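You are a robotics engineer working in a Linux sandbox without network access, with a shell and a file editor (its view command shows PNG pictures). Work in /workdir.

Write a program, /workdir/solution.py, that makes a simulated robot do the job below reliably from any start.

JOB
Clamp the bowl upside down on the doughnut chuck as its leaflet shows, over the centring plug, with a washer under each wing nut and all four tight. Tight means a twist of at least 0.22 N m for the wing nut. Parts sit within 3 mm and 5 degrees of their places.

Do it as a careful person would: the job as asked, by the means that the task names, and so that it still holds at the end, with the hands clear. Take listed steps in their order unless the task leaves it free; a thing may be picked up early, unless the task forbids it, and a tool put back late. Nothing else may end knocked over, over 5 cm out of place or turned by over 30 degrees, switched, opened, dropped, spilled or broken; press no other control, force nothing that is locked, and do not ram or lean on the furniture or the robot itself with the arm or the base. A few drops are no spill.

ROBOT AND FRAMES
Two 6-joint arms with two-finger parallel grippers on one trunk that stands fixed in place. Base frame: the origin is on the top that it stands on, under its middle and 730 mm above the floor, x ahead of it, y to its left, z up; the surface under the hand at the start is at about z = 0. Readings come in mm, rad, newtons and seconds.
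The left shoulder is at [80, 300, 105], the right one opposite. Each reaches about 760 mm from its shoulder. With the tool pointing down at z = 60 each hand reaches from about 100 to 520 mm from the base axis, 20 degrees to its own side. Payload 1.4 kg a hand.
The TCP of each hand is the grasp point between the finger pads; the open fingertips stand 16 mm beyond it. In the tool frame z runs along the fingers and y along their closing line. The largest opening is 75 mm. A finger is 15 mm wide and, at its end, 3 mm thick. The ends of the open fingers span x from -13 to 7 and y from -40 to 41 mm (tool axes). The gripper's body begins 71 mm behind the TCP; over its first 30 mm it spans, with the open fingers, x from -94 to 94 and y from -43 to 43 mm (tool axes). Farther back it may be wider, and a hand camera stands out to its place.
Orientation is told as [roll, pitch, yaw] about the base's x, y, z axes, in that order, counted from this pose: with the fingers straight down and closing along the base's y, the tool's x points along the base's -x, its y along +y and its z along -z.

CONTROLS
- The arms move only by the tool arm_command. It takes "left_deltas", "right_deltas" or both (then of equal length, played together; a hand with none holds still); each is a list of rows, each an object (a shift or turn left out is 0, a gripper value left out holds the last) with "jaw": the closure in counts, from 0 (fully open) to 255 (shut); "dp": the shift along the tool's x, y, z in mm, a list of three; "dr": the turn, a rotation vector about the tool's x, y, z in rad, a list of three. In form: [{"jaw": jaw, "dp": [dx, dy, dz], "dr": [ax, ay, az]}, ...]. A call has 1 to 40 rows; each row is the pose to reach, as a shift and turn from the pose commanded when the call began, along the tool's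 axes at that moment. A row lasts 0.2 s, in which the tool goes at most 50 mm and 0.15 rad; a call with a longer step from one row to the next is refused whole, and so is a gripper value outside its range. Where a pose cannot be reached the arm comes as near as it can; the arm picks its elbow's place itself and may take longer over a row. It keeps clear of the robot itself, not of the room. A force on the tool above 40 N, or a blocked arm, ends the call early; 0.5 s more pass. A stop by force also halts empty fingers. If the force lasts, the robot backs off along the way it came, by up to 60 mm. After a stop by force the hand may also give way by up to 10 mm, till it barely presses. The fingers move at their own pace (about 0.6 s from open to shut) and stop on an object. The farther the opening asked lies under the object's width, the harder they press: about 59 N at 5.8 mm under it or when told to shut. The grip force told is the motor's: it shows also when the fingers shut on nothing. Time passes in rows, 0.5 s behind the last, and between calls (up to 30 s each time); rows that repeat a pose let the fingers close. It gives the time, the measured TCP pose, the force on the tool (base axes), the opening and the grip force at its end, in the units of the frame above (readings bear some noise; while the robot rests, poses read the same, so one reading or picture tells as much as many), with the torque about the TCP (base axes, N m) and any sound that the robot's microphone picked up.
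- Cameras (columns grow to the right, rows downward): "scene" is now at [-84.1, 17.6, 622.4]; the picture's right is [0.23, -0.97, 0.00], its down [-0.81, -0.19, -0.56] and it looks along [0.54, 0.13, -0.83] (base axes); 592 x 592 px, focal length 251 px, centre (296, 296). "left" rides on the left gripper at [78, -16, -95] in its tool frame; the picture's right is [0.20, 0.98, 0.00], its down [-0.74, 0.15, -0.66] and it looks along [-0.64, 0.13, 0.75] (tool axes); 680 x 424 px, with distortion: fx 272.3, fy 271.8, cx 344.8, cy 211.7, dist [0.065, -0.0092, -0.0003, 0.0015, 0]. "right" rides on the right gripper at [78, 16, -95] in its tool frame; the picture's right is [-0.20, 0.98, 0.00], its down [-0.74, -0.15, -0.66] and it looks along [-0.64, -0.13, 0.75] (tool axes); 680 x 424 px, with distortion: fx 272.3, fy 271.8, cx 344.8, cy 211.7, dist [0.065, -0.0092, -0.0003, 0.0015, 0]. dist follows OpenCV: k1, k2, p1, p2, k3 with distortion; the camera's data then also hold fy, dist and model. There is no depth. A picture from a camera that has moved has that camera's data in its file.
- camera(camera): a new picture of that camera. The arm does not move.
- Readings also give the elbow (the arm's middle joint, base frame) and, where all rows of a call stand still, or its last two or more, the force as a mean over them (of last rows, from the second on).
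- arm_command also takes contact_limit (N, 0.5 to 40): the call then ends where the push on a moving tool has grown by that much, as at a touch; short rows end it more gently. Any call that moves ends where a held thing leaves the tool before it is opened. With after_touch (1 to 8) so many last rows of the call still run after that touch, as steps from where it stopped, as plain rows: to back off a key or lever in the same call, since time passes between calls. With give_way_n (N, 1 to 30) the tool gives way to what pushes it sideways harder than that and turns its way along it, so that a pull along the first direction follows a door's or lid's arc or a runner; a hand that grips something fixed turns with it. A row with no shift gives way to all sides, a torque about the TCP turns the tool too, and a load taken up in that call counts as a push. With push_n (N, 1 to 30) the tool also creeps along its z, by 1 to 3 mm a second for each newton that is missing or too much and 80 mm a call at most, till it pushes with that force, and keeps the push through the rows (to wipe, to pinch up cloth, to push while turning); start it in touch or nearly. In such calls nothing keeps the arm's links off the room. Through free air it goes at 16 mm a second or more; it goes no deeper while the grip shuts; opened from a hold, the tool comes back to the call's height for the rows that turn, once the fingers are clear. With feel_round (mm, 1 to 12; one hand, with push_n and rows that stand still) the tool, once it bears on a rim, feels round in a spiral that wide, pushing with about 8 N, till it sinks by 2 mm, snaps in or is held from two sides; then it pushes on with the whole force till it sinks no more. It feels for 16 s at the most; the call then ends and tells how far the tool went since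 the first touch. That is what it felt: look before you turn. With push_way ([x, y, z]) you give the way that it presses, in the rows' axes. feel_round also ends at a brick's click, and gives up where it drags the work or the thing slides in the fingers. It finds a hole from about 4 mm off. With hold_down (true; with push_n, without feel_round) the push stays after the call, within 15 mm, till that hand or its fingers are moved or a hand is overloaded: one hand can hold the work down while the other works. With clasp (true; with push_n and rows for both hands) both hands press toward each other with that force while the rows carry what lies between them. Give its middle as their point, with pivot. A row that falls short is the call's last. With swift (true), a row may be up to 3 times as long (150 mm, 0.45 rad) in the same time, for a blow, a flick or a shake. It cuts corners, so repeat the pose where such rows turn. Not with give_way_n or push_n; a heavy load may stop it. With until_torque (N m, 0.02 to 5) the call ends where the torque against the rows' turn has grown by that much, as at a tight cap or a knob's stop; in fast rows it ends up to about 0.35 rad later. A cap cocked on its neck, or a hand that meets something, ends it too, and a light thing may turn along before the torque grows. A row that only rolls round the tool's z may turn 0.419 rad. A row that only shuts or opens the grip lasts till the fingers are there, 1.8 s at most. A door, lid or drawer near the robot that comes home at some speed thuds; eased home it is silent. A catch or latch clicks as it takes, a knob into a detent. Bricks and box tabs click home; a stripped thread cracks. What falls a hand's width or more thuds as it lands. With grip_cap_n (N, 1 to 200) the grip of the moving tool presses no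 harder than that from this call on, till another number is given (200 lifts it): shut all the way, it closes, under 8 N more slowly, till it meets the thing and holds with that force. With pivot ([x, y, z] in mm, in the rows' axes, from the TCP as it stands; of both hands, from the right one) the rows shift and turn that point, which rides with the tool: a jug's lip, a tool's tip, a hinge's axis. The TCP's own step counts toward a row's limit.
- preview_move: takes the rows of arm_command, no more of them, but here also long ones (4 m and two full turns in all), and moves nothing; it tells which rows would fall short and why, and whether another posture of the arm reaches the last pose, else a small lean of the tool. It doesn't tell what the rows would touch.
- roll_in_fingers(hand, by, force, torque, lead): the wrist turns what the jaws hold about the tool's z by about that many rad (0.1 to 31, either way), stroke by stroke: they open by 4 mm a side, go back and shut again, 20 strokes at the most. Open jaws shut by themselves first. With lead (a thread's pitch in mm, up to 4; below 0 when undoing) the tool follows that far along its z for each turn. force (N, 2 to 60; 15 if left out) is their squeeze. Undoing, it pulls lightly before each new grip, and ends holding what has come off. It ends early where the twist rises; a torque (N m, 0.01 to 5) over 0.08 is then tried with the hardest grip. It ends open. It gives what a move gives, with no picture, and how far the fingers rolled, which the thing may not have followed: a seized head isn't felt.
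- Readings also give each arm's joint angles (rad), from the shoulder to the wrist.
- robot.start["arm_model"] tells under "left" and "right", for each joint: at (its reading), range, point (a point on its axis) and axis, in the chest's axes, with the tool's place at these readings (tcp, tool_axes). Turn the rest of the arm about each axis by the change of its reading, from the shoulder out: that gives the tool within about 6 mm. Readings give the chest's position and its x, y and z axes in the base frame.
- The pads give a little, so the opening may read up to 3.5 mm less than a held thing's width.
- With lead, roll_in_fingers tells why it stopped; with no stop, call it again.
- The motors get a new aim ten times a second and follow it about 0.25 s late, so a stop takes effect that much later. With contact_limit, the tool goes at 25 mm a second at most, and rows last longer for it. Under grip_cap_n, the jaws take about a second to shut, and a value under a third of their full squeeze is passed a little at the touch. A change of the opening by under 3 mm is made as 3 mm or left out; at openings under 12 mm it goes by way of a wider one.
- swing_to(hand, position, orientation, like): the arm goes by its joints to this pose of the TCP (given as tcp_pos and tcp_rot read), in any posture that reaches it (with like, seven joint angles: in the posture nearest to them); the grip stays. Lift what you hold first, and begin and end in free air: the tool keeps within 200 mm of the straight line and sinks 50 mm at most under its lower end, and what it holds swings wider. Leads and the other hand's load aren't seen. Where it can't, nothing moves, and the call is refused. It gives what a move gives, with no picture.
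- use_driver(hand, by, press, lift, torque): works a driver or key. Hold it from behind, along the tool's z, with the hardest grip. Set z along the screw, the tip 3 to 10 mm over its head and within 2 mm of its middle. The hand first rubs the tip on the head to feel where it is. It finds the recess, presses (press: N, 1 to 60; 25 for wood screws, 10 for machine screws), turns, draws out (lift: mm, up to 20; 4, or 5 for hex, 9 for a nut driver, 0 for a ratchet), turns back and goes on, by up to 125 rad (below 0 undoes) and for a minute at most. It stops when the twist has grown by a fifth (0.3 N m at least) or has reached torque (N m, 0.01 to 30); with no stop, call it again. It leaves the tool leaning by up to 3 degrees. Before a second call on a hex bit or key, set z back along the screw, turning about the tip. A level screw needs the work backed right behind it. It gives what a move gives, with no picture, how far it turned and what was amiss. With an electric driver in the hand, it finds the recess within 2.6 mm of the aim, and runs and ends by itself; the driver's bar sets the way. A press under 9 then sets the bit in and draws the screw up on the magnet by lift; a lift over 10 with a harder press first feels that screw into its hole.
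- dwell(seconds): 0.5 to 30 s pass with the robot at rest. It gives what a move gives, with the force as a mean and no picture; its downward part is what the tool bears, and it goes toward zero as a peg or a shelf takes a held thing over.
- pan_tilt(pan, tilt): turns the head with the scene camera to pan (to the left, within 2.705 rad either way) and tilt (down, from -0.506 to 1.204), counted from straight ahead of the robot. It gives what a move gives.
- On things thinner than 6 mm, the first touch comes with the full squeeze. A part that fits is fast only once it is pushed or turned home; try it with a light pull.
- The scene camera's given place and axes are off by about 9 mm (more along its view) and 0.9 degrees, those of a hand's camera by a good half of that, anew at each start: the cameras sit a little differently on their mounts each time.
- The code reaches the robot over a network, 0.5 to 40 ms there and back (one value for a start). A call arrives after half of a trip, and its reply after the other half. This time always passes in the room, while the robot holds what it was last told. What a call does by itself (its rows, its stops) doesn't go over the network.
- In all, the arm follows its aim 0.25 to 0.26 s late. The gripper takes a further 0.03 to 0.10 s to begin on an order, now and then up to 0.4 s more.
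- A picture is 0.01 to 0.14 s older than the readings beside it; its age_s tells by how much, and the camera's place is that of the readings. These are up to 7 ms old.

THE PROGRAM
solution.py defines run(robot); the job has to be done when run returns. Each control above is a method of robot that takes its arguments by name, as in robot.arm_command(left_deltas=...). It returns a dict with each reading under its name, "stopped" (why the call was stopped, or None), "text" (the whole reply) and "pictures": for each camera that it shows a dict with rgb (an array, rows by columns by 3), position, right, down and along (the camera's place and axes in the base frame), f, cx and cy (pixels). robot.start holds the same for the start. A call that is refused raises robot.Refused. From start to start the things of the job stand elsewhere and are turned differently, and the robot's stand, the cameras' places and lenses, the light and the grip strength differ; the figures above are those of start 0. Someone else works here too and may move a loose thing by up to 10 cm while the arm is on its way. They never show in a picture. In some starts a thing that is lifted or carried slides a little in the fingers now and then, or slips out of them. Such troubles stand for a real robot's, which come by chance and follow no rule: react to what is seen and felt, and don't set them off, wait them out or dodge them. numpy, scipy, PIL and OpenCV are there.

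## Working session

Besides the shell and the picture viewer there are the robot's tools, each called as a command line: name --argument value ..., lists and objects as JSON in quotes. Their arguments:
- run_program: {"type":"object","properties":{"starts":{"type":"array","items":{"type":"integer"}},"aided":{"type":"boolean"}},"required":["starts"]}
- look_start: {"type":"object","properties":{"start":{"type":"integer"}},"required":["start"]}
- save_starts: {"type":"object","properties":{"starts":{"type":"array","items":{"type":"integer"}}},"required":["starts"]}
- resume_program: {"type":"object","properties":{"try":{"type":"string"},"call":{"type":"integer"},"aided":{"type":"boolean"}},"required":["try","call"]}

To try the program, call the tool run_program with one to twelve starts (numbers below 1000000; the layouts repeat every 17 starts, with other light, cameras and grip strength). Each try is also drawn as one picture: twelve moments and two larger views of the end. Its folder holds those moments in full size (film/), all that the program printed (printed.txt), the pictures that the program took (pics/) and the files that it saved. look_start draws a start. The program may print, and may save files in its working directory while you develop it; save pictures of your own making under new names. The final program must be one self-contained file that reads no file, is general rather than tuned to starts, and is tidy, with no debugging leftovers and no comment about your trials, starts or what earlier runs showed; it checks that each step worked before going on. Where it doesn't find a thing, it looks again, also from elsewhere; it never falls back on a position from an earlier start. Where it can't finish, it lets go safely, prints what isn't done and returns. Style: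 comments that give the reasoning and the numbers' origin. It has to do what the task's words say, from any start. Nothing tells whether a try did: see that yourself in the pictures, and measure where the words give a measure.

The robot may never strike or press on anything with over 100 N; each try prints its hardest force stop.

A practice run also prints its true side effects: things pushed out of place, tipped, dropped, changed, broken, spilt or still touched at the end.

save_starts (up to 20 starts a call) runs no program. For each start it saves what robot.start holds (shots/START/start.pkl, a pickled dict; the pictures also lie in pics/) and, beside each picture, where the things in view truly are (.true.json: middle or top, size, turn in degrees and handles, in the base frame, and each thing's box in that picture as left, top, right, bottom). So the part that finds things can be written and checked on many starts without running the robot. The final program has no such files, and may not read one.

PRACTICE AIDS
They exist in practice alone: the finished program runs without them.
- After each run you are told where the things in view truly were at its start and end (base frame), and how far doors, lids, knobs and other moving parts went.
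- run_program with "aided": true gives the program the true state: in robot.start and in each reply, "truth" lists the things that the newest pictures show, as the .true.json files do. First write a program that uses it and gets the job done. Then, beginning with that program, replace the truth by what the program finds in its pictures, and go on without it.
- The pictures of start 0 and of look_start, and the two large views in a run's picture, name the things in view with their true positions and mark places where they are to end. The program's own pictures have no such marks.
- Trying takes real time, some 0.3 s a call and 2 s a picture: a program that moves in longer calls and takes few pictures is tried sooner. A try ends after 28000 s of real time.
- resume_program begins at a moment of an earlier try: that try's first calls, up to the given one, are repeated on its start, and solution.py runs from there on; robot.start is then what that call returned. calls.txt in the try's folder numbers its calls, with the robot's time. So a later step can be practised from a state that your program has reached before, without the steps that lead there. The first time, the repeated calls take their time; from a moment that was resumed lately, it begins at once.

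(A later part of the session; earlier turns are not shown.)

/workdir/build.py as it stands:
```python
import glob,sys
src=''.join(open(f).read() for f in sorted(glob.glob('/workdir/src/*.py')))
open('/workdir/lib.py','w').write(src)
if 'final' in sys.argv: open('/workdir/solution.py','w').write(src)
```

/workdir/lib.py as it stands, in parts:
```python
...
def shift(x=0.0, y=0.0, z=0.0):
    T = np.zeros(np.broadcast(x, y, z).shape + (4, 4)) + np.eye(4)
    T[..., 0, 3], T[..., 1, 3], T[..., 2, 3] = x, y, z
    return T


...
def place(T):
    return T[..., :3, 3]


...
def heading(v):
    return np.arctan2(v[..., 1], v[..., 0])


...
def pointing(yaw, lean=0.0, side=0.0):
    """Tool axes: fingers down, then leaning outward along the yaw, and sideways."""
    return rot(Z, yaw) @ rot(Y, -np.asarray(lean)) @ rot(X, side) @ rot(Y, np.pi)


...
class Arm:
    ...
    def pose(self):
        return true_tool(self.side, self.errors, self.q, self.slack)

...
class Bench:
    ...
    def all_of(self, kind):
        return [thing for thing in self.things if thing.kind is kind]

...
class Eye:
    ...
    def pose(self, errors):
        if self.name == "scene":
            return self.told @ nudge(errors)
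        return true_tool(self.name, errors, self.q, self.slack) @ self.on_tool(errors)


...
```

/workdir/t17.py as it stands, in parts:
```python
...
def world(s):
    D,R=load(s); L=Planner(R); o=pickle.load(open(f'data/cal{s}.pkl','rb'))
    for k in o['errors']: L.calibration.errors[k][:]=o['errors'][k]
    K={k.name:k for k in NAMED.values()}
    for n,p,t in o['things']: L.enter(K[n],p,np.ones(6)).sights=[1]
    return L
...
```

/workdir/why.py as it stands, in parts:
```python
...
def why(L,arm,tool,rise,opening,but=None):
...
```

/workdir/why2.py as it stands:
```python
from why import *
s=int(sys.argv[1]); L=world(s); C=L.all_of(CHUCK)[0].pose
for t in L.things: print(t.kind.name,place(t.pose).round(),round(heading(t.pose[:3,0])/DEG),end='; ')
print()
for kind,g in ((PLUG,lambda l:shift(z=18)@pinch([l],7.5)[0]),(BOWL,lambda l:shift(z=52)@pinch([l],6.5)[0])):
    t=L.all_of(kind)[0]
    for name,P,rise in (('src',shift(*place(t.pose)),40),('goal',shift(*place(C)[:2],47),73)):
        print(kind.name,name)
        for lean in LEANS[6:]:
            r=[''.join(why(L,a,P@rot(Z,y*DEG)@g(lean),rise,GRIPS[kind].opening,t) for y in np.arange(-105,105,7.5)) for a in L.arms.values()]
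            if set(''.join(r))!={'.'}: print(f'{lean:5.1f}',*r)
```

```bash
cd /workdir; export OMP_NUM_THREADS=1 OPENBLAS_NUM_THREADS=1; python3 build.py; (python3 why2.py 17 > /tmp/a.txt & python3 why2.py 32 > /tmp/b.txt; wait); cat /tmp/a.txt /tmp/b.txt; python3 why.py 17 '[]'; python3 t17.py 17 32
```

```text
chuck [635.  54.  -0.] 90; plug [ 771. -101.    1.] 104; bowl [768. 137.  -0.] 145; ring [303. 238.  12.] -10; washer [117. -44.  18.] 7; washer [173. -37.  18.] 7; washer [229. -31.  18.] 7; washer [284. -24.  18.] 7; wing nut [391. -67.   7.] -86; wing nut [455. 113.   7.] -150; wing nut [320. -50.   7.] 115; wing nut [ 164. -119.    8.] -161; ring rest [222. 262.   0.] -8; peg board [198. -10.   0.] 7; leaflet [760. 334.   0.] 0; 
plug src
 70.0 ............................ ...............TTT2.........
 77.5 ............................ .............TTTTTTT........
 85.0 ............................ ............TTTTTTTTT.......
plug goal
 55.0 .......####ccccc............ ............................
 62.5 .....cccccccccccc........... ...............ccccccc......
 70.0 ....cccccccccccccc.......... .............2cccccccccc....
 77.5 ....cTTTcTTTcTTTcTT......... ............cTTTcTTTcTTTc...
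 85.0 ...TTTTTTTTTTTTTTTTT........ ............TTTTTTTTTTTTTT..
bowl src
 70.0 ..........2cccc............. ............................
 77.5 .........TTTTTccc........... ............................
 85.0 ........TTTTTTTTTT.......... ............................
bowl goal
 55.0 ........######2............. ............................
 62.5 ......###########........... .................###2.......
 70.0 .....#############.......... ..............#########.....
 77.5 ....###############......... .............############...
 85.0 ...ccccccccccccccccc........ ............cccccccccccccc..
chuck [635.  55.  -0.] 0; plug [ 603. -106.    0.] 6; bowl [795. 123.   0.] -153; ring [413. 339.   8.] 2; washer [100. -48.  18.] -2; washer [156. -50.  18.] -2; washer [212. -52.  18.] -2; washer [268. -54.  18.] -2; wing nut [325. -55.   6.] 118; wing nut [ 256. -139.    7.] 136; wing nut [396. -38.   8.] -152; wing nut [119.  72.   7.] 37; ring rest [278. 259.   0.] -7; peg board [185. -27.   0.] -2; leaflet [760. 334.   0.] 0; 
plug src
 32.5 ............................ ..............######........
 40.0 ............................ ...........############.....
 47.5 ............................ ..........##############2...
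 55.0 ......TTTTTTT............... .........TTTTTTTTTTTTTTTT...
 62.5 ....cTTTTTTTTTT............. ........TTTTTTTTTTTTTTTTTT..
 70.0 ...TTTTTTTTTTTTT............ ........TTTTTTTTTTTTTTTTTT..
 77.5 ...TTTTTTTTTTTTTT........... ........TTTTTTTTTTTTTTTTTT..
 85.0 ..TTTTTTTTTTTTTTT........... ........TTTTTTTTTTTTTTTTTT..
plug goal
 47.5 .........2###............... ............................
 55.0 ......#####ccccc............ ............................
 62.5 .....ccccccccccccc.......... ...............ccccccc......
 70.0 ....ccccccccccccccc......... .............2cccccccccc....
 77.5 ...TcTTTcTTTcTTTcTT......... ............cTTTcTTTcTTTc...
 85.0 ...TTTTTTTTTTTTTTTTT........ ...........2TTTTTTTTTTTTTT..
bowl src
 77.5 ...........TTcc............. ............................
 85.0 .........TTTTTTT............ ............................
bowl goal
 55.0 ........#######............. ............................
 62.5 ......###########........... .................###2.......
 70.0 .....#############.......... ..............#########.....
 77.5 ....###############......... .............###########....
 85.0 ...ccccccccccccccccc........ ............cccccccccccpp...
[578.24 110.81 100.  ]
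[578.59  -2.33 100.  ]
[691.72  -1.98 100.  ]
[691.38 111.16 100.  ]
15 42s r32>33,L48>48 FAIL L42>47 | FAIL L32>33 R47>48 FAIL | [30]FAIL [120]L25>70 [120]R10>85 [30]FAIL
0 47s FAIL FAIL L40>48 | L32>33 L47>48 FAIL FAIL | [120]R17>77 [120]r7>5t96,R19>77 [30]FAIL [30]FAIL
```

View /workdir/start0/pics/000_scene.png

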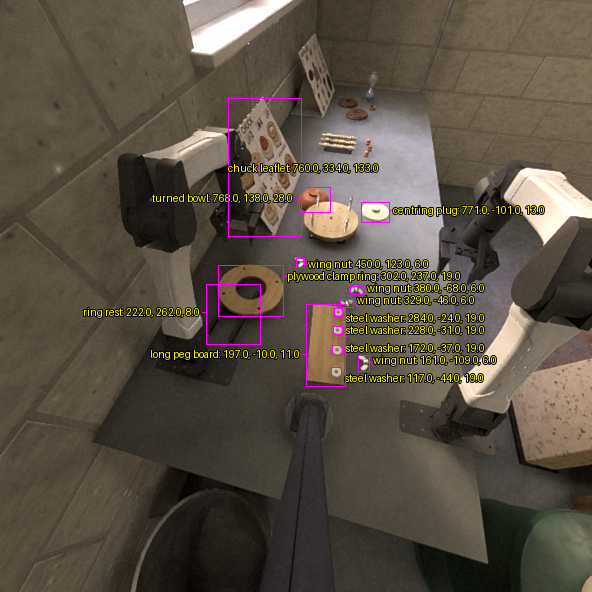

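```bash
cd /workdir; export OMP_NUM_THREADS=1 OPENBLAS_NUM_THREADS=1; cat > t40.py <<'E'
from why import *
L=world(25)
for t in L.things: print(t.kind.name,place(t.pose).round(),round(heading(t.pose[:3,0])/DEG),end='; ')
print()
for t in L.all_of(NUT):
    if t.pose[0,3]>250: continue
    print(place(t.pose),t.pose[:3,:3].round(2).tolist())
    tip=t.middle*[1,1,0]+10*UP
    for lean in np.arange(-50,86,7.5):
        r=[''.join(why(L,a,shift(*tip)@pointing(y*DEG,lean*DEG)@shift(z=-TIP),30,0,t) for y in np.arange(-180,180,7.5)) for a in L.arms.values()]
        print(f'{lean:5.1f}',*r)
E
(python3 t40.py > /tmp/a.txt & python3 why.py 22 '[1]' > /tmp/b.txt; wait); cat /tmp/a.txt /tmp/b.txt
```

```text
chuck [ 355. -136.   -0.] 0; plug [ 176. -193.    1.] 177; bowl [ 343. -394.    0.] 93; ring [613. 361.  10.] 117; washer [238. 436.  18.] -91; washer [237. 380.  18.] -91; washer [236. 324.  18.] -91; washer [235. 268.  18.] -91; wing nut [148. 297.   6.] -24; wing nut [421. 163.   6.] -52; wing nut [170. 346.   7.] -116; wing nut [353. 159.   6.] 127; peg board [261. 351.   0.] -91; leaflet [ 634. -260.    0.] -90; ring rest [553. 298.   0.] -102; 
[148.44 297.27   6.42] [[0.91, -0.04, -0.4], [-0.41, -0.08, -0.91], [0.0, 1.0, -0.09]]
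-50.0 000oooooooTTTTTTTTTTTTTTTTdddTTTddTTToooooooo000 ...H555555555555555T............................
-42.5 000oooooooooooooooodwdwdwwddddwdddwnooooooooo000 ...H555555555555555.............................
-35.0 00ooooooooooooooooooooodwwdwdwwwdd##ooooooooo000 ....555555555555555.............................
-27.5 003oooooooooooooooooooooooooo######oooooooo33300 ....55555555555555..............................
-20.0 3333oooooooo#oooooooooooooooo#####oooooooo333330 .....555555555555...............................
-12.5 3333ooooooooo#ooooooooooooooo###oooooooooo333333 ........555555..................................
 -5.0 553oooooooooooooooooooooooooooooooooooooooo33555 ................................................
  2.5 55555ooooooooooooooooooooooooooooooooooooo555555 ................................................
 10.0 5555555ooooooooooooooooooooooooooooooooo55555555 ................................................
 17.5 555555555ooooooooooooooooooooooooooooo5555555555 ................................................
 25.0 555555555555ooooooooooooooooooooooo5555555555555 ................................................
 32.5 555555555555555oooooooooooooooo33555555555555555 ................................AAAAAA2.........
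 40.0 555555555555555555333353333335555555555555555555 .............................AAAAAAAAAAAA.......
 47.5 555555555555555555555555555555555555555555555555 ............................AAAAAAAAAAAAAAA.....
 55.0 555555555555555555555555555555555555555555555555 ...........................AAAAAAAAAAAATTTT.....
 62.5 555555555555555555555555555555555555555555555555 ...........................AAAHAATTTTTTTTTTT....
 70.0 555555555555555555555555555555555555555555555555 ..........................HHHHHTTTTTTTTTTTTT....
 77.5 555555555555555555555555555555555555555555555555 ..........................HHHTTTTTTTTTTTTTTT....
 85.0 555555555555555555555555555555555555555555555555 ..........................HHHHTTTTTTTTTTTTTTT...
[170.09 345.52   6.94] [[-0.44, -0.09, -0.9], [-0.9, 0.04, 0.43], [-0.0, 0.99, -0.1]]
-50.0 00000ooooooTTTTTTTTTTTTTTTTTTTTTTTTTTTTTTToooooo .....5555555555555..............................
-42.5 00000oooooooTTwwwdddwddwdwdwddddwwwTTTTToooooooo .....555555555555...............................
-35.0 o000333ooooo###wddddwwdwwwdwdwwdww#####ooooooooo ......5555555555................................
-27.5 o300333ooooo###########ooooo###########ooooooooo ........555555..................................
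-20.0 o333333oooooo#########ooooooooo#########oooooooo ................................................
-12.5 oo55555oooooo#########oooooooooo########oooooooo ................................................
 -5.0 555555555ooooo########oooooooooo#########ooooooo ................................................
  2.5 5555555555ooooo#######oooooooooo##########oooo55 ................................................
 10.0 555555555555ooo#######oooooooooo#########ooo5555 ................................................
 17.5 55555555555555oo#######ooooooooo#########oo55555 ................................................
 25.0 5555555555555555o#####ooooooooooooo#####o5555555 ................................................
 32.5 555555555555555555o##ooooooooooooooo###555555555 ................................................
 40.0 55555555555555555555ooooHHo11oooooooo55555555555 ................................................
 47.5 555555555555555555555553333333333355555555555555 ................................AAAAAA2.........
 55.0 555555555555555555555555555555555555555555555555 ..............................AAAAAAAAAAT.......
 62.5 555555555555555555555555555555555555555555555555 .............................AAAAAAATTTTTT......
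 70.0 555555555555555555555555555555555555555555555555 ............................AAAAAATTTTTTTT......
 77.5 555555555555555555555555555555555555555555555555 ...........................AATTTTTTTTTTTTTT.....
 85.0 555555555555555555555555555555555555555555555555 ...........................AATTTTTTTTTTTTTTT....
[ 261.57 -328.85  100.  ]
[ 148.43 -328.69  100.  ]
-27.5 ................................................ 333333333333333333333333333333333333333333333333
-20.0 ................................................ 333333333333333333333333333333333333333333333333
-12.5 ................................................ 333333333333333333333333333333333333333333333555
 -5.0 ................................................ 533333333333333333333333333333333333333333355555
  2.5 ................................................ 553333333333333333333333333333333333333333555555
 10.0 ................................................ 555333333333333333333333333333333333333335555555
 17.5 ................................................ 5555333333333333333#oooooo#333333333333555555555
 25.0 ................................................ 555553333333333333##oooooo#333333333335555555555
 32.5 ................................................ 5555553333333333333##oooo#3333333333555555555555
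 40.0 ................................................ 555555553333333333333ooo333333333335555555555555
 47.5 ................................................ 555555555333333333333333333333333555555555555555
 55.0 .........##AAAAAAA.............................. 555555555553333333333355333333555555555555555555
 62.5 .......####AAAAAAAA............................. 555555555555555333333555555555555555555555555555
 70.0 ......#####AAAAAAAAA............................ 555555555555555555555555555555555555555555555555
 77.5 .....######AAAAAAAAAA........................... 555555555555555555555555555555555555555555555555
 85.0 .....######AAAAAAAAAHA.......................... 555555555555555555555555555555555555555555555555
[ 148.27 -441.83  100.  ]
[ 261.41 -441.99  100.  ]
```

```bash
cd /workdir; grep -h "  >" runs/04*/log.txt runs/03*/log.txt | sed 's/[0-9.-]\+//g' | cut -c1-170 | sort | uniq -c | sort -rn | head -12; grep -h SETBACK runs/04*/log.txt | cut -c1-120 | head -20; grep -h "MARK" runs/042_start30/log.txt; cat exp_nut.py | head -40
```

```text
    455    > ['right hand out of reach, approached as far as the arm can: row  (row : joint  at its end ( is at the shoulder); short by  mm and  rad)'] [, , , , , , ] [, , , , , 
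    112    > ["right hand out of reach, approached as far as the arm can: row  (row : the arm would meet the robot's body; short by  mm and  rad)"] [, , , , , , ] [, , , , , , ]
     85    > ['left hand out of reach, approached as far as the arm can: row  (row : joint  at its end ( is at the shoulder); short by  mm and  rad)'] [, , , , , , ] [, , , , , ,
     56    > ['right hand out of reach, approached as far as the arm can: row  (row : joint ,  at its end ( is at the shoulder); short by  mm and  rad)'] [, , , , , , ] [, , , , 
     54    > ['right hand out of reach, approached as far as the arm can: row  (row : the arm is stretched; short by  mm and  rad)'] [, , , , , , ] [, , , , , , ]
     53    > ["right hand out of reach, approached as far as the arm can: row  (row : the arm can't take that pose from this posture; short by  mm and  rad)"] [, , , , , , ] [, ,
     52    > ["left hand out of reach, approached as far as the arm can: row  (row : the arm would meet the robot's body; short by  mm and  rad)"] [, , , , , , ] [, , , , , , ]
     26    > ['left hand out of reach, approached as far as the arm can: row  (row : joint ,  at its end ( is at the shoulder); short by  mm and  rad)'] [, , , , , , ] [, , , , ,
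      9    > ["left hand out of reach, approached as far as the arm can: row  (row : the arm can't take that pose from this posture; short by  mm and  rad)"] [, , , , , , ] [, , 
      6    > ['stopped in row  (right hand): the held thing left the tool; the commanded pose is now the measured one'] [, , , , , , ] [, , , , , , ]
      4    > ['right hand out of reach, approached as far as the arm can: row  (row : joint , ,  at its end ( is at the shoulder); short by  mm and  rad)'] [, , , , , , ] [, , , 
      4    > ['left hand out of reach, approached as far as the arm can: row  (row : the arm is stretched; short by  mm and  rad)'] [, , , , , , ] [, , , , , , ]
397 SETBACK the right arm stopped short (stopped in row 10 (right hand): the held thing left the tool;
396 SETBACK out of the left arm's reach
262 SETBACK the left arm stopped short (stopped in row 5 (left hand): the held thing left the tool; th
604 SETBACK the fingers closed to 7 mm on the wing nut
612 SETBACK the wing nut is not on its stud
671 SETBACK the right arm stopped short (stopped in row 7 (right hand): the held thing left the tool; 
21 SETBACK the left arm has not arrived
572 SETBACK the left arm has not arrived
127 SETBACK the right arm has not arrived
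188 SETBACK the right arm stopped short (stopped in row 11 (right hand): the held thing left the tool;
203 SETBACK the right arm has not arrived
256 SETBACK no ring to be found
292 SETBACK no ring to be found
337 SETBACK no ring to be found
381 SETBACK no ring to be found
415 SETBACK no ring to be found
415 SETBACK no ring to be found
52 SETBACK the right arm has not arrived
134 SETBACK the right arm has not arrived
1279 SETBACK the right arm has not arrived
6 MARK next 1 after finding the chuck robot 9s cpu 32s
21 MARK next 2 after calibrating the left arm robot 90s cpu 13s
37 MARK next 3 after calibrating the right arm robot 147s cpu 11s
96 MARK next 4 after fitting the plug robot 249s cpu 22s
131 MARK next 5 after fitting the bowl robot 304s cpu 3s
161 MARK next 6 after fitting the ring robot 348s cpu 3s
181 MARK next 7 after fitting washer 1 robot 380s cpu 3s
203 MARK next 8 after fitting washer 2 robot 417s cpu 2s
225 MARK next 9 after fitting washer 3 robot 448s cpu 3s
249 MARK next 10 after fitting washer 4 robot 482s cpu 3s
366 MARK next 11 after fitting wing nut 1 robot 719s cpu 12s
487 MARK next 12 after fitting wing nut 2 robot 964s cpu 12s
586 MARK next 13 after fitting wing nut 3 robot 1189s cpu 11s
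698 MARK next 14 after fitting wing nut 4 robot 1428s cpu 14s
1276 MARK next 15 after tightening the wing nuts robot 2206s cpu 62s
1279 MARK next 16 after taking the hands away robot 2212s cpu 0s
import sys; sys.path.insert(0,'/workdir')
from harness import *
def run(robot):
    s=os.getcwd()[-2:]; j=resume(robot,'042_start'+s,{'30':249,'20':224}[s]); rng=np.random.default_rng(1)
    at=STUDS[1 if s=='30' else 0]; arm,on=j.bring_over(NUT,at); say(arm.side,180-tilt_of(arm.pose)/DEG)
    stop=Stop(shift(z=STUD_TOP)@j.chuck.pose@on@ROUND,6,0); n=free_strides(j.table(NUT,stop,inv(arm.hold)[None]))[j.number(arm),0,0]; say('strides',n)
    on=on@rot(Z,-STRIDE*(n-6))  # leave room to undo
    j.approach(arm,shift(z=STUD_TOP)@j.chuck.pose@on@inv(arm.hold),16)
    Planner.costs=lambda *a,**k:np.zeros(1)
    P=lambda t:(place(inv(t)@arm.pose@arm.hold)-STUD_TOP*UP).round(1)
    for k in range(14):
        t0=j.aim(arm,on); angle=[10,20,6,15,0][k%5]*DEG; off=rng.normal(0,1.2,2)*(k>=3); target=shift(*off)@t0
        if k>=3: above=shift(z=STUD_TOP+4)@target@inv(arm.hold); arm.glide(above); arm.settle(above,place(arm.hold),within=.7,tries=3)
        j.lower(arm,target,STUD_TOP-5); a=P(t0); j.rub(arm,target,(.3,.8)); b=P(t0); j.rub(arm,target,(.8,.1)); c=P(t0)
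        pose=shift(z=j.height(arm,target)-1)@target
        if angle: pose=j.turn(arm,pose,angle,force=-PRESS*UP)
        d=P(t0); arm.follow(arm.posture(shift(z=5)@arm.pose),force=4*UP,point=place(arm.hold)); e=P(t0); back=0
        while P(t0)[2]<d[2]+5 and back<angle+80*DEG:
            pose=j.turn(arm,shift(z=1)@pose,-15*DEG,force=4*UP); back+=15*DEG
        say(f'{angle/DEG:.0f}',off.round(1),a,b,c,d,e,f'back {back/DEG:.0f}',P(t0)[2])
        if P(t0)[2]<d[2]+5: break
        arm.glide(shift(z=STUD_TOP+12)@shift(*place(pose)[:2])@rot(Z,heading(pose[:3,0]))@inv(arm.hold)); arm.glide(shift(z=STUD_TOP+14)@t0@inv(arm.hold))
```

```bash
cd /workdir; cat src/g_sight.py
```

```text
# ---------------------------------------------------------------- fitting shapes to a picture

class Fit(collections.namedtuple("Fit", "pose support shown slope miss")):
    """support: the share of the outline in sight that lies on edges; shown: the share in sight;
    slope and miss: the least-squares equations that the edges give for a step from this pose."""

    @property
    def merit(self):
        return self.support * min(1, 0.45 + self.shown)


class View:
    """One picture. All poses here are in its camera's frame."""

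    def __init__(self, lab, focal, centre, distortion=(0, 0, 0, 0, 0), up=-UP):
        self.up = up
        self.lab, self.focal, self.centre, self.distortion = lab, np.array(focal), np.array(centre), distortion
        self.size = np.array(lab.shape[1::-1])
        slopes = [cv2.Sobel(lab, -1, 1 - k, k, scale=1 / 8) for k in (0, 1)]
        xx, xy, yy = [(slopes[i] * slopes[j]).sum(2) for i, j in ((0, 0), (0, 1), (1, 1))]
        self.tensor = np.dstack([xx + yy + 1e-6, xx - yy, 2 * xy])
        # Most of a picture is plain, so the median slope is its grain; an edge has to stand out from that.
        self.grain = max(1.0, 2.5 * float(np.sqrt(np.median(xx + yy))))

    @classmethod
    def of(cls, picture):
        lab = cv2.cvtColor(picture["rgb"].astype(np.float32) / 255, cv2.COLOR_RGB2Lab)
        return cls(cv2.GaussianBlur(lab, (0, 0), 0.6) * np.float32([1, 1.5, 1.5]),
                   (picture["f"], picture.get("fy", picture["f"])), (picture["cx"], picture["cy"]),
                   picture.get("dist", (0, 0, 0, 0, 0)), camera_pose(picture)[Z, :3])

    def project(self, points):
        x, y = np.moveaxis(points[..., :2] / np.maximum(points[..., 2:], 1), -1, 0)
        k1, k2, p1, p2, k3 = self.distortion
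        r = np.minimum(x * x + y * y, 3.5)  # beyond the picture's corners the polynomial folds back
        gain = 1 + r * (k1 + r * (k2 + r * k3))
        return self.centre + self.focal * np.stack([x * gain + 2 * p1 * x * y + p2 * (r + 2 * x * x),
                                                    y * gain + 2 * p2 * x * y + p1 * (r + 2 * y * y)], axis=-1)

    def shows(self, points, border=3):
        pixels = self.project(points)
        return (points[..., Z] > 20) & (pixels > border).all(-1) & (pixels < self.size - 1 - border).all(-1)

    def in_sight(self, points, blockers, border=3):
        """Which points show and are not hidden by one of the blockers, each a shape and its pose."""
        seen = self.shows(points, border)
        for shape, pose in blockers:
            back = inv(pose)
            seen[seen] = ~shape.hides(place(back), apply(back, points[seen]))
        return seen

    def motion(self, points, origin):
        """Pixels that points move per step [shift, turn about origin] of their body."""
        moves = np.concatenate([np.broadcast_to(np.eye(3), (len(points), 3, 3)),
                                np.cross(np.eye(3), (points - origin)[:, None])], axis=1)
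        return (self.project(points[:, None] + 1e-3 * moves) - self.project(points)[:, None]).swapaxes(1, 2) * 1e3

    def trace(self, shape, pose, blockers, count):
        """The edges in sight: points, pixels, normals in the picture, weights, and the share in sight."""
        points, along, weights = shape.outline(place(inv(pose)), self.up @ pose[:3, :3], count)
        points, along = apply(pose, points), along @ pose[:3, :3].T
        seen = self.in_sight(points, blockers)
        points, pixels = points[seen], self.project(points[seen])
        normals = unit(self.project(points + 0.1 * along[seen]) - pixels)[:, ::-1] * [1, -1]
        return points, pixels, normals, weights[seen], seen.sum() / max(len(seen), 1)

    def agreement(self, tensor, cos, sin):
        """0 to 1: is there an edge whose normal's doubled angle has this cosine and sine?"""
        total = tensor[..., 0]
        aligned = np.maximum((tensor[..., 1] * cos + tensor[..., 2] * sin) / total, 0)
        return total / (total + self.grain ** 2) * aligned ** 2

    def responses(self):
        """For eight directions: is such an edge within a pixel or two? Busy places count less."""
        maps = [cv2.blur(cv2.dilate(self.agreement(self.tensor, float(np.cos(a)), float(np.sin(a))), None), (3, 3))
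                for a in np.arange(8) * np.pi / 4]
        return np.array(maps) - cv2.blur(np.mean(maps, axis=0), (15, 15))

    def match(self, pixels, normals, weights, reach):
        """How well an outline agrees with the picture at each shift of up to reach = (columns, rows)."""
        total, span = np.zeros(2 * reach[::-1] + 1, np.float32), 2 * reach + 1
        directions = np.round(heading(normals) * 8 / np.pi).astype(int) % 8
        corners = np.round(pixels).astype(int) - reach
        lows, highs = np.maximum(corners, 0), np.minimum(corners + span, self.size)
        for k, weight, (x, y), (x0, y0), (x1, y1) in zip(directions, weights.tolist(), corners, lows, highs):
            total[y0 - y:y1 - y, x0 - x:x1 - x] += weight * self.responses[k, y0:y1, x0:x1]
        return total / weights.sum()

    def edges(self, pixels, normals, reach):
        """Along each normal: the distance to the likeliest edge within reach, and how clear it is."""
        steps = np.arange(-reach - 1, reach + 1.01, 0.5)
        lines = pixels[:, None] + steps[:, None] * normals[:, None]
        profile = sum(cv2.remap(self.lab, (lines + t * normals[:, None, ::-1] * [1, -1]).astype(np.float32), None,
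                                cv2.INTER_CUBIC, borderMode=cv2.BORDER_REPLICATE) for t in (-1.2, 0, 1.2))
        slope = np.linalg.norm(profile[:, 2:] - profile[:, :-2], axis=2)
        before, here, after, steps = slope[:, :-2], slope[:, 1:-1], slope[:, 2:], steps[2:-2]
        merit = ((here > before) & (here >= after)) * np.sqrt(here) * np.exp(-(steps / reach) ** 2)
        best = np.arange(len(pixels)), merit.argmax(1)
        offsets = steps[best[1]] + np.clip(0.25 * (after - before)[best] / np.maximum((2 * here - before - after)[best], 1e-6), -0.5, 0.5)
        tensor = cv2.remap(self.tensor, (pixels + offsets[:, None] * normals)[:, None].astype(np.float32), None,
                           cv2.INTER_LINEAR, borderMode=cv2.BORDER_REPLICATE)[:, 0]
        doubled = 2 * heading(normals)
        return offsets, (merit[best] > 0) * self.agreement(tensor, np.cos(doubled), np.sin(doubled))

    def refine(self, kind, pose, guess, spread, blockers):
        """Draw a pose on to the edges near it. The guess, with its covariance, holds what they leave open."""
        prior = np.linalg.inv(spread)
        for reach in (5, 4, 3, 3, 2, 2, 2):
            points, pixels, normals, weights, shown = self.trace(kind.shape, pose, blockers, 200)
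            if len(points) < 12:
                return None
            offsets, clear = self.edges(pixels, normals, reach)
            J = (normals[:, None] @ self.motion(points, place(pose)))[:, 0]
            if not kind.turns:
                J[:, 3:] -= np.outer(J[:, 3:] @ pose[:3, Z], pose[:3, Z])
            # Edges are good to about half a pixel, but points closer than 3 pixels repeat each other.
            density = min(1.0, np.median(np.linalg.norm(pixels[:, None] - pixels, axis=2)) / 90)
            step = np.zeros(6)
            for _ in range(4):
                w = density * weights * clear / 0.5 ** 2 / (1 + ((offsets - J @ step) / (0.3 * reach)) ** 2)
                step = np.linalg.solve(J.T * w @ J + prior, J.T * w @ offsets + prior @ gap(pose, guess))
            pose, offsets = moved(pose, step), offsets - J @ step
        support = np.average(clear * np.exp(-0.5 * offsets ** 2), weights=weights)
        slope, miss = np.split(np.linalg.qr(np.c_[J, offsets] * np.sqrt(w)[:, None], mode="r")[:6], [6], axis=1)
        return Fit(pose, support, shown, slope, miss[:, 0])

    def locate(self, kind, guesses, spread, blockers, rng, tries=4):
        """The best fit near one of the guesses, or None if too little of the thing can be in sight."""
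        root, options = np.linalg.cholesky(spread), []
        for guess in guesses:
            corners = apply(guess, kind.shape.corners[::len(kind.shape.corners) // 30 + 1])
            corners = corners[self.shows(corners, border=-40)]
            if not len(corners):
                continue
            # Sliding the outline covers 16 pixels either way. What else is open takes random poses.
            moves = self.motion(corners, place(guess))
            slide = moves.mean(0)
            sizes = np.linalg.svd((moves @ root).reshape(-1, 6), compute_uv=False) / np.sqrt(len(corners))
            count = int(min(300, np.maximum(sizes / [5, 5, 0.8, 0.8, 0.8, 0.8][:len(sizes)], 1).prod()))
            across = slide @ spread @ slide.T + np.eye(2)
            reach = np.minimum(3.5 * np.sqrt(np.diag(across)), 16).astype(int)
            for step in np.vstack([np.zeros(6), rng.normal(0, 1.2, (count - 1, 6)) @ root.T]):
                _, pixels, normals, weights, shown = self.trace(kind.shape, moved(guess, step), blockers, 90)
                if shown > 0.18 and len(pixels) > 10:
                    _, score, _, at = cv2.minMaxLoc(self.match(pixels, normals, weights, reach))
                    step = step + spread @ slide.T @ np.linalg.solve(across, at - reach)
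                    options.append((score * min(1, 0.5 + shown), moved(guess, step), guess))
        fits = []
        for _, pose, guess in sorted(options, key=lambda o: -o[0])[:tries]:
            fit = self.refine(kind, pose, guess, spread, blockers)
            if fit is not None:
                doubt = np.sum(np.linalg.solve(root, gap(guess, fit.pose)) ** 2)
                fits.append((fit.merit - 0.003 * doubt, fit, guess))
        if not fits:
            return None
        _, fit, guess = max(fits, key=lambda f: f[0])
        axis = fit.pose[:3, Z]
        if kind is RING and axis @ spread[3:, 3:] @ axis > 0.04 ** 2:
            turn = self.turn_of_holes(fit.pose, blockers)
            if turn is None:
                return fit._replace(slope=fit.slope @ block_diag(np.eye(3), np.eye(3) - np.outer(axis, axis)))
            pose = fit.pose @ rot(Z, turn)
            return self.refine(kind, pose, guess @ rot(Z, heading((inv(guess) @ pose)[:3, X])), spread, blockers)
        return fit

    def turn_of_holes(self, pose, blockers):
        """The holes are too little of the ring's outline to lead a fit, but they are dark: how far off are they?"""
        points = apply(pose @ rot(Z, np.arange(360) * DEG), [STUDS[0] + RING_THICKNESS * UP])[:, 0]
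        light = cv2.remap(self.lab[..., 0], self.project(points)[None].astype(np.float32), None, cv2.INTER_LINEAR)[0]
        dark = (1 - light / (median_filter(light, 21, mode="wrap") + 1)) * self.in_sight(points, blockers)
        dark = np.sort(uniform_filter(dark, 5, mode="wrap").reshape(4, 90), axis=0)[-2:].mean(axis=0)
        return wrap(np.argmax(dark) * DEG, np.pi / 2) if dark.max() > 0.17 else None
```

```bash
cd /workdir; grep -h "drive" runs/042_start30/log.txt | tail -28 | cut -c1-110; echo; grep -h "drive" runs/042_start26/log.txt | tail -24 | cut -c1-110
```

```text
366 drive 0 1392 -> 1392 False z 95.6 yaw -81 seen 1 (107.0, -79.0)
487 drive 1 1470 -> 1470 False z 95.5 yaw 167 seen 1 (106.0, 167.0)
586 drive 2 1531 -> 1531 False z 94.9 yaw 110 seen 1 (106.0, -64.0)
698 drive 3 1471 -> 1471 False z 95.3 yaw -159 seen 1 (106.0, 21.0)
732 drive 0 180 -> 180 False z 94.9 yaw 102 seen 1 (106.0, 102.0)
756 drive 2 180 -> 180 False z 94.1 yaw -71 seen 1 (105.0, 111.0)
779 drive 1 180 -> 180 False z 94.6 yaw -8 seen 1 (105.0, -8.0)
821 drive 3 180 -> 180 False z 94.6 yaw 23 seen 1 (106.0, -157.0)
852 drive 0 180 -> 180 False z 94.0 yaw -82 seen 1 (105.0, -83.0)
877 drive 2 180 -> 180 False z 93.6 yaw 109 seen 1 (105.0, -69.0)
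905 drive 1 180 -> 180 False z 94.0 yaw 176 seen 1 (105.0, 176.0)
944 drive 3 180 -> 180 False z 94.0 yaw -162 seen 1 (105.0, 18.0)
974 drive 0 180 -> 180 False z 93.7 yaw 92 seen 1 (105.0, 91.0)
1001 drive 2 180 -> 180 False z 93.1 yaw -68 seen 1 (104.0, 117.0)
1064 drive 1 180 -> 180 False z 93.5 yaw -10 seen 1 (104.0, -11.0)
1106 drive 3 180 -> 180 False z 93.3 yaw 21 seen 1 (105.0, -150.0)
1183 drive 0 180 -> 183 False z 93.1 yaw -85 seen 1 (104.0, -76.0)
1203 drive 2 180 -> 48 True z 93.0 yaw -92 seen 1 (104.0, 102.0)
1227 drive 1 180 -> 130 True z 93.0 yaw -141 seen 1 (104.0, -131.0)
1245 drive 3 180 -> 35 True z 93.0 yaw -4 seen 1 (105.0, 176.0)
1258 drive 0 180 -> 3 True z 93.2 yaw -84 seen 1 (104.0, -78.0)
1267 drive 2 180 -> 14 True z 93.1 yaw -103 seen 1 (104.0, 88.0)
1276 drive 1 180 -> -1 True z 93.2 yaw -135 seen 1 (104.0, -135.0)

327 drive 0 1610 -> 1610 False z 94.6 yaw 31 seen 1 (106.0, 31.0)
407 drive 1 1543 -> 1543 False z 95.2 yaw 78 seen 1 (106.0, 78.0)
508 drive 2 1403 -> 1403 False z 95.5 yaw -112 seen 1 (106.0, -112.0)
658 drive 3 1449 -> 1458 False z 95.4 yaw -139 seen 1 (106.0, 41.0)
692 drive 0 180 -> 180 False z 94.5 yaw -158 seen 1 (105.0, -158.0)
717 drive 2 180 -> 180 False z 95.1 yaw 76 seen 1 (106.0, 77.0)
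741 drive 1 180 -> 180 False z 94.7 yaw -102 seen 1 (105.0, -102.0)
785 drive 3 180 -> 180 False z 94.7 yaw 33 seen 1 (106.0, -159.0)
820 drive 0 180 -> 180 False z 93.6 yaw 19 seen 1 (104.0, 7.0)
845 drive 2 180 -> 180 False z 94.4 yaw -98 seen 1 (105.0, -97.0)
869 drive 1 180 -> 180 False z 94.0 yaw 76 seen 1 (105.0, 76.0)
913 drive 3 180 -> 180 False z 93.9 yaw -148 seen 1 (105.0, 22.0)
949 drive 0 180 -> 180 False z 92.9 yaw -174 seen 1 (104.0, -175.0)
975 drive 2 180 -> 95 True z 94.2 yaw 174 seen 1 (105.0, 174.0)
1003 drive 1 180 -> 180 False z 93.5 yaw -96 seen 1 (104.0, -96.0)
1059 drive 3 180 -> 180 False z 93.2 yaw 39 seen 1 (104.0, -141.0)
1088 drive 0 180 -> 63 True z 92.8 yaw 128 seen 1 (104.0, 128.0)
1101 drive 2 180 -> 7 True z 94.2 yaw 172 seen 1 (105.0, 172.0)
1113 drive 1 180 -> 11 True z 93.5 yaw -102 seen 1 (104.0, -101.0)
1131 drive 3 180 -> 27 True z 93.4 yaw 12 seen 1 (104.0, -157.0)
1143 drive 0 180 -> 7 True z 92.8 yaw 125 seen 1 (104.0, 126.0)
1157 drive 2 180 -> 7 True z 94.2 yaw 170 seen 1 (105.0, 170.0)
1170 drive 1 180 -> 7 True z 93.7 yaw -104 seen 1 (104.0, -103.0)
```

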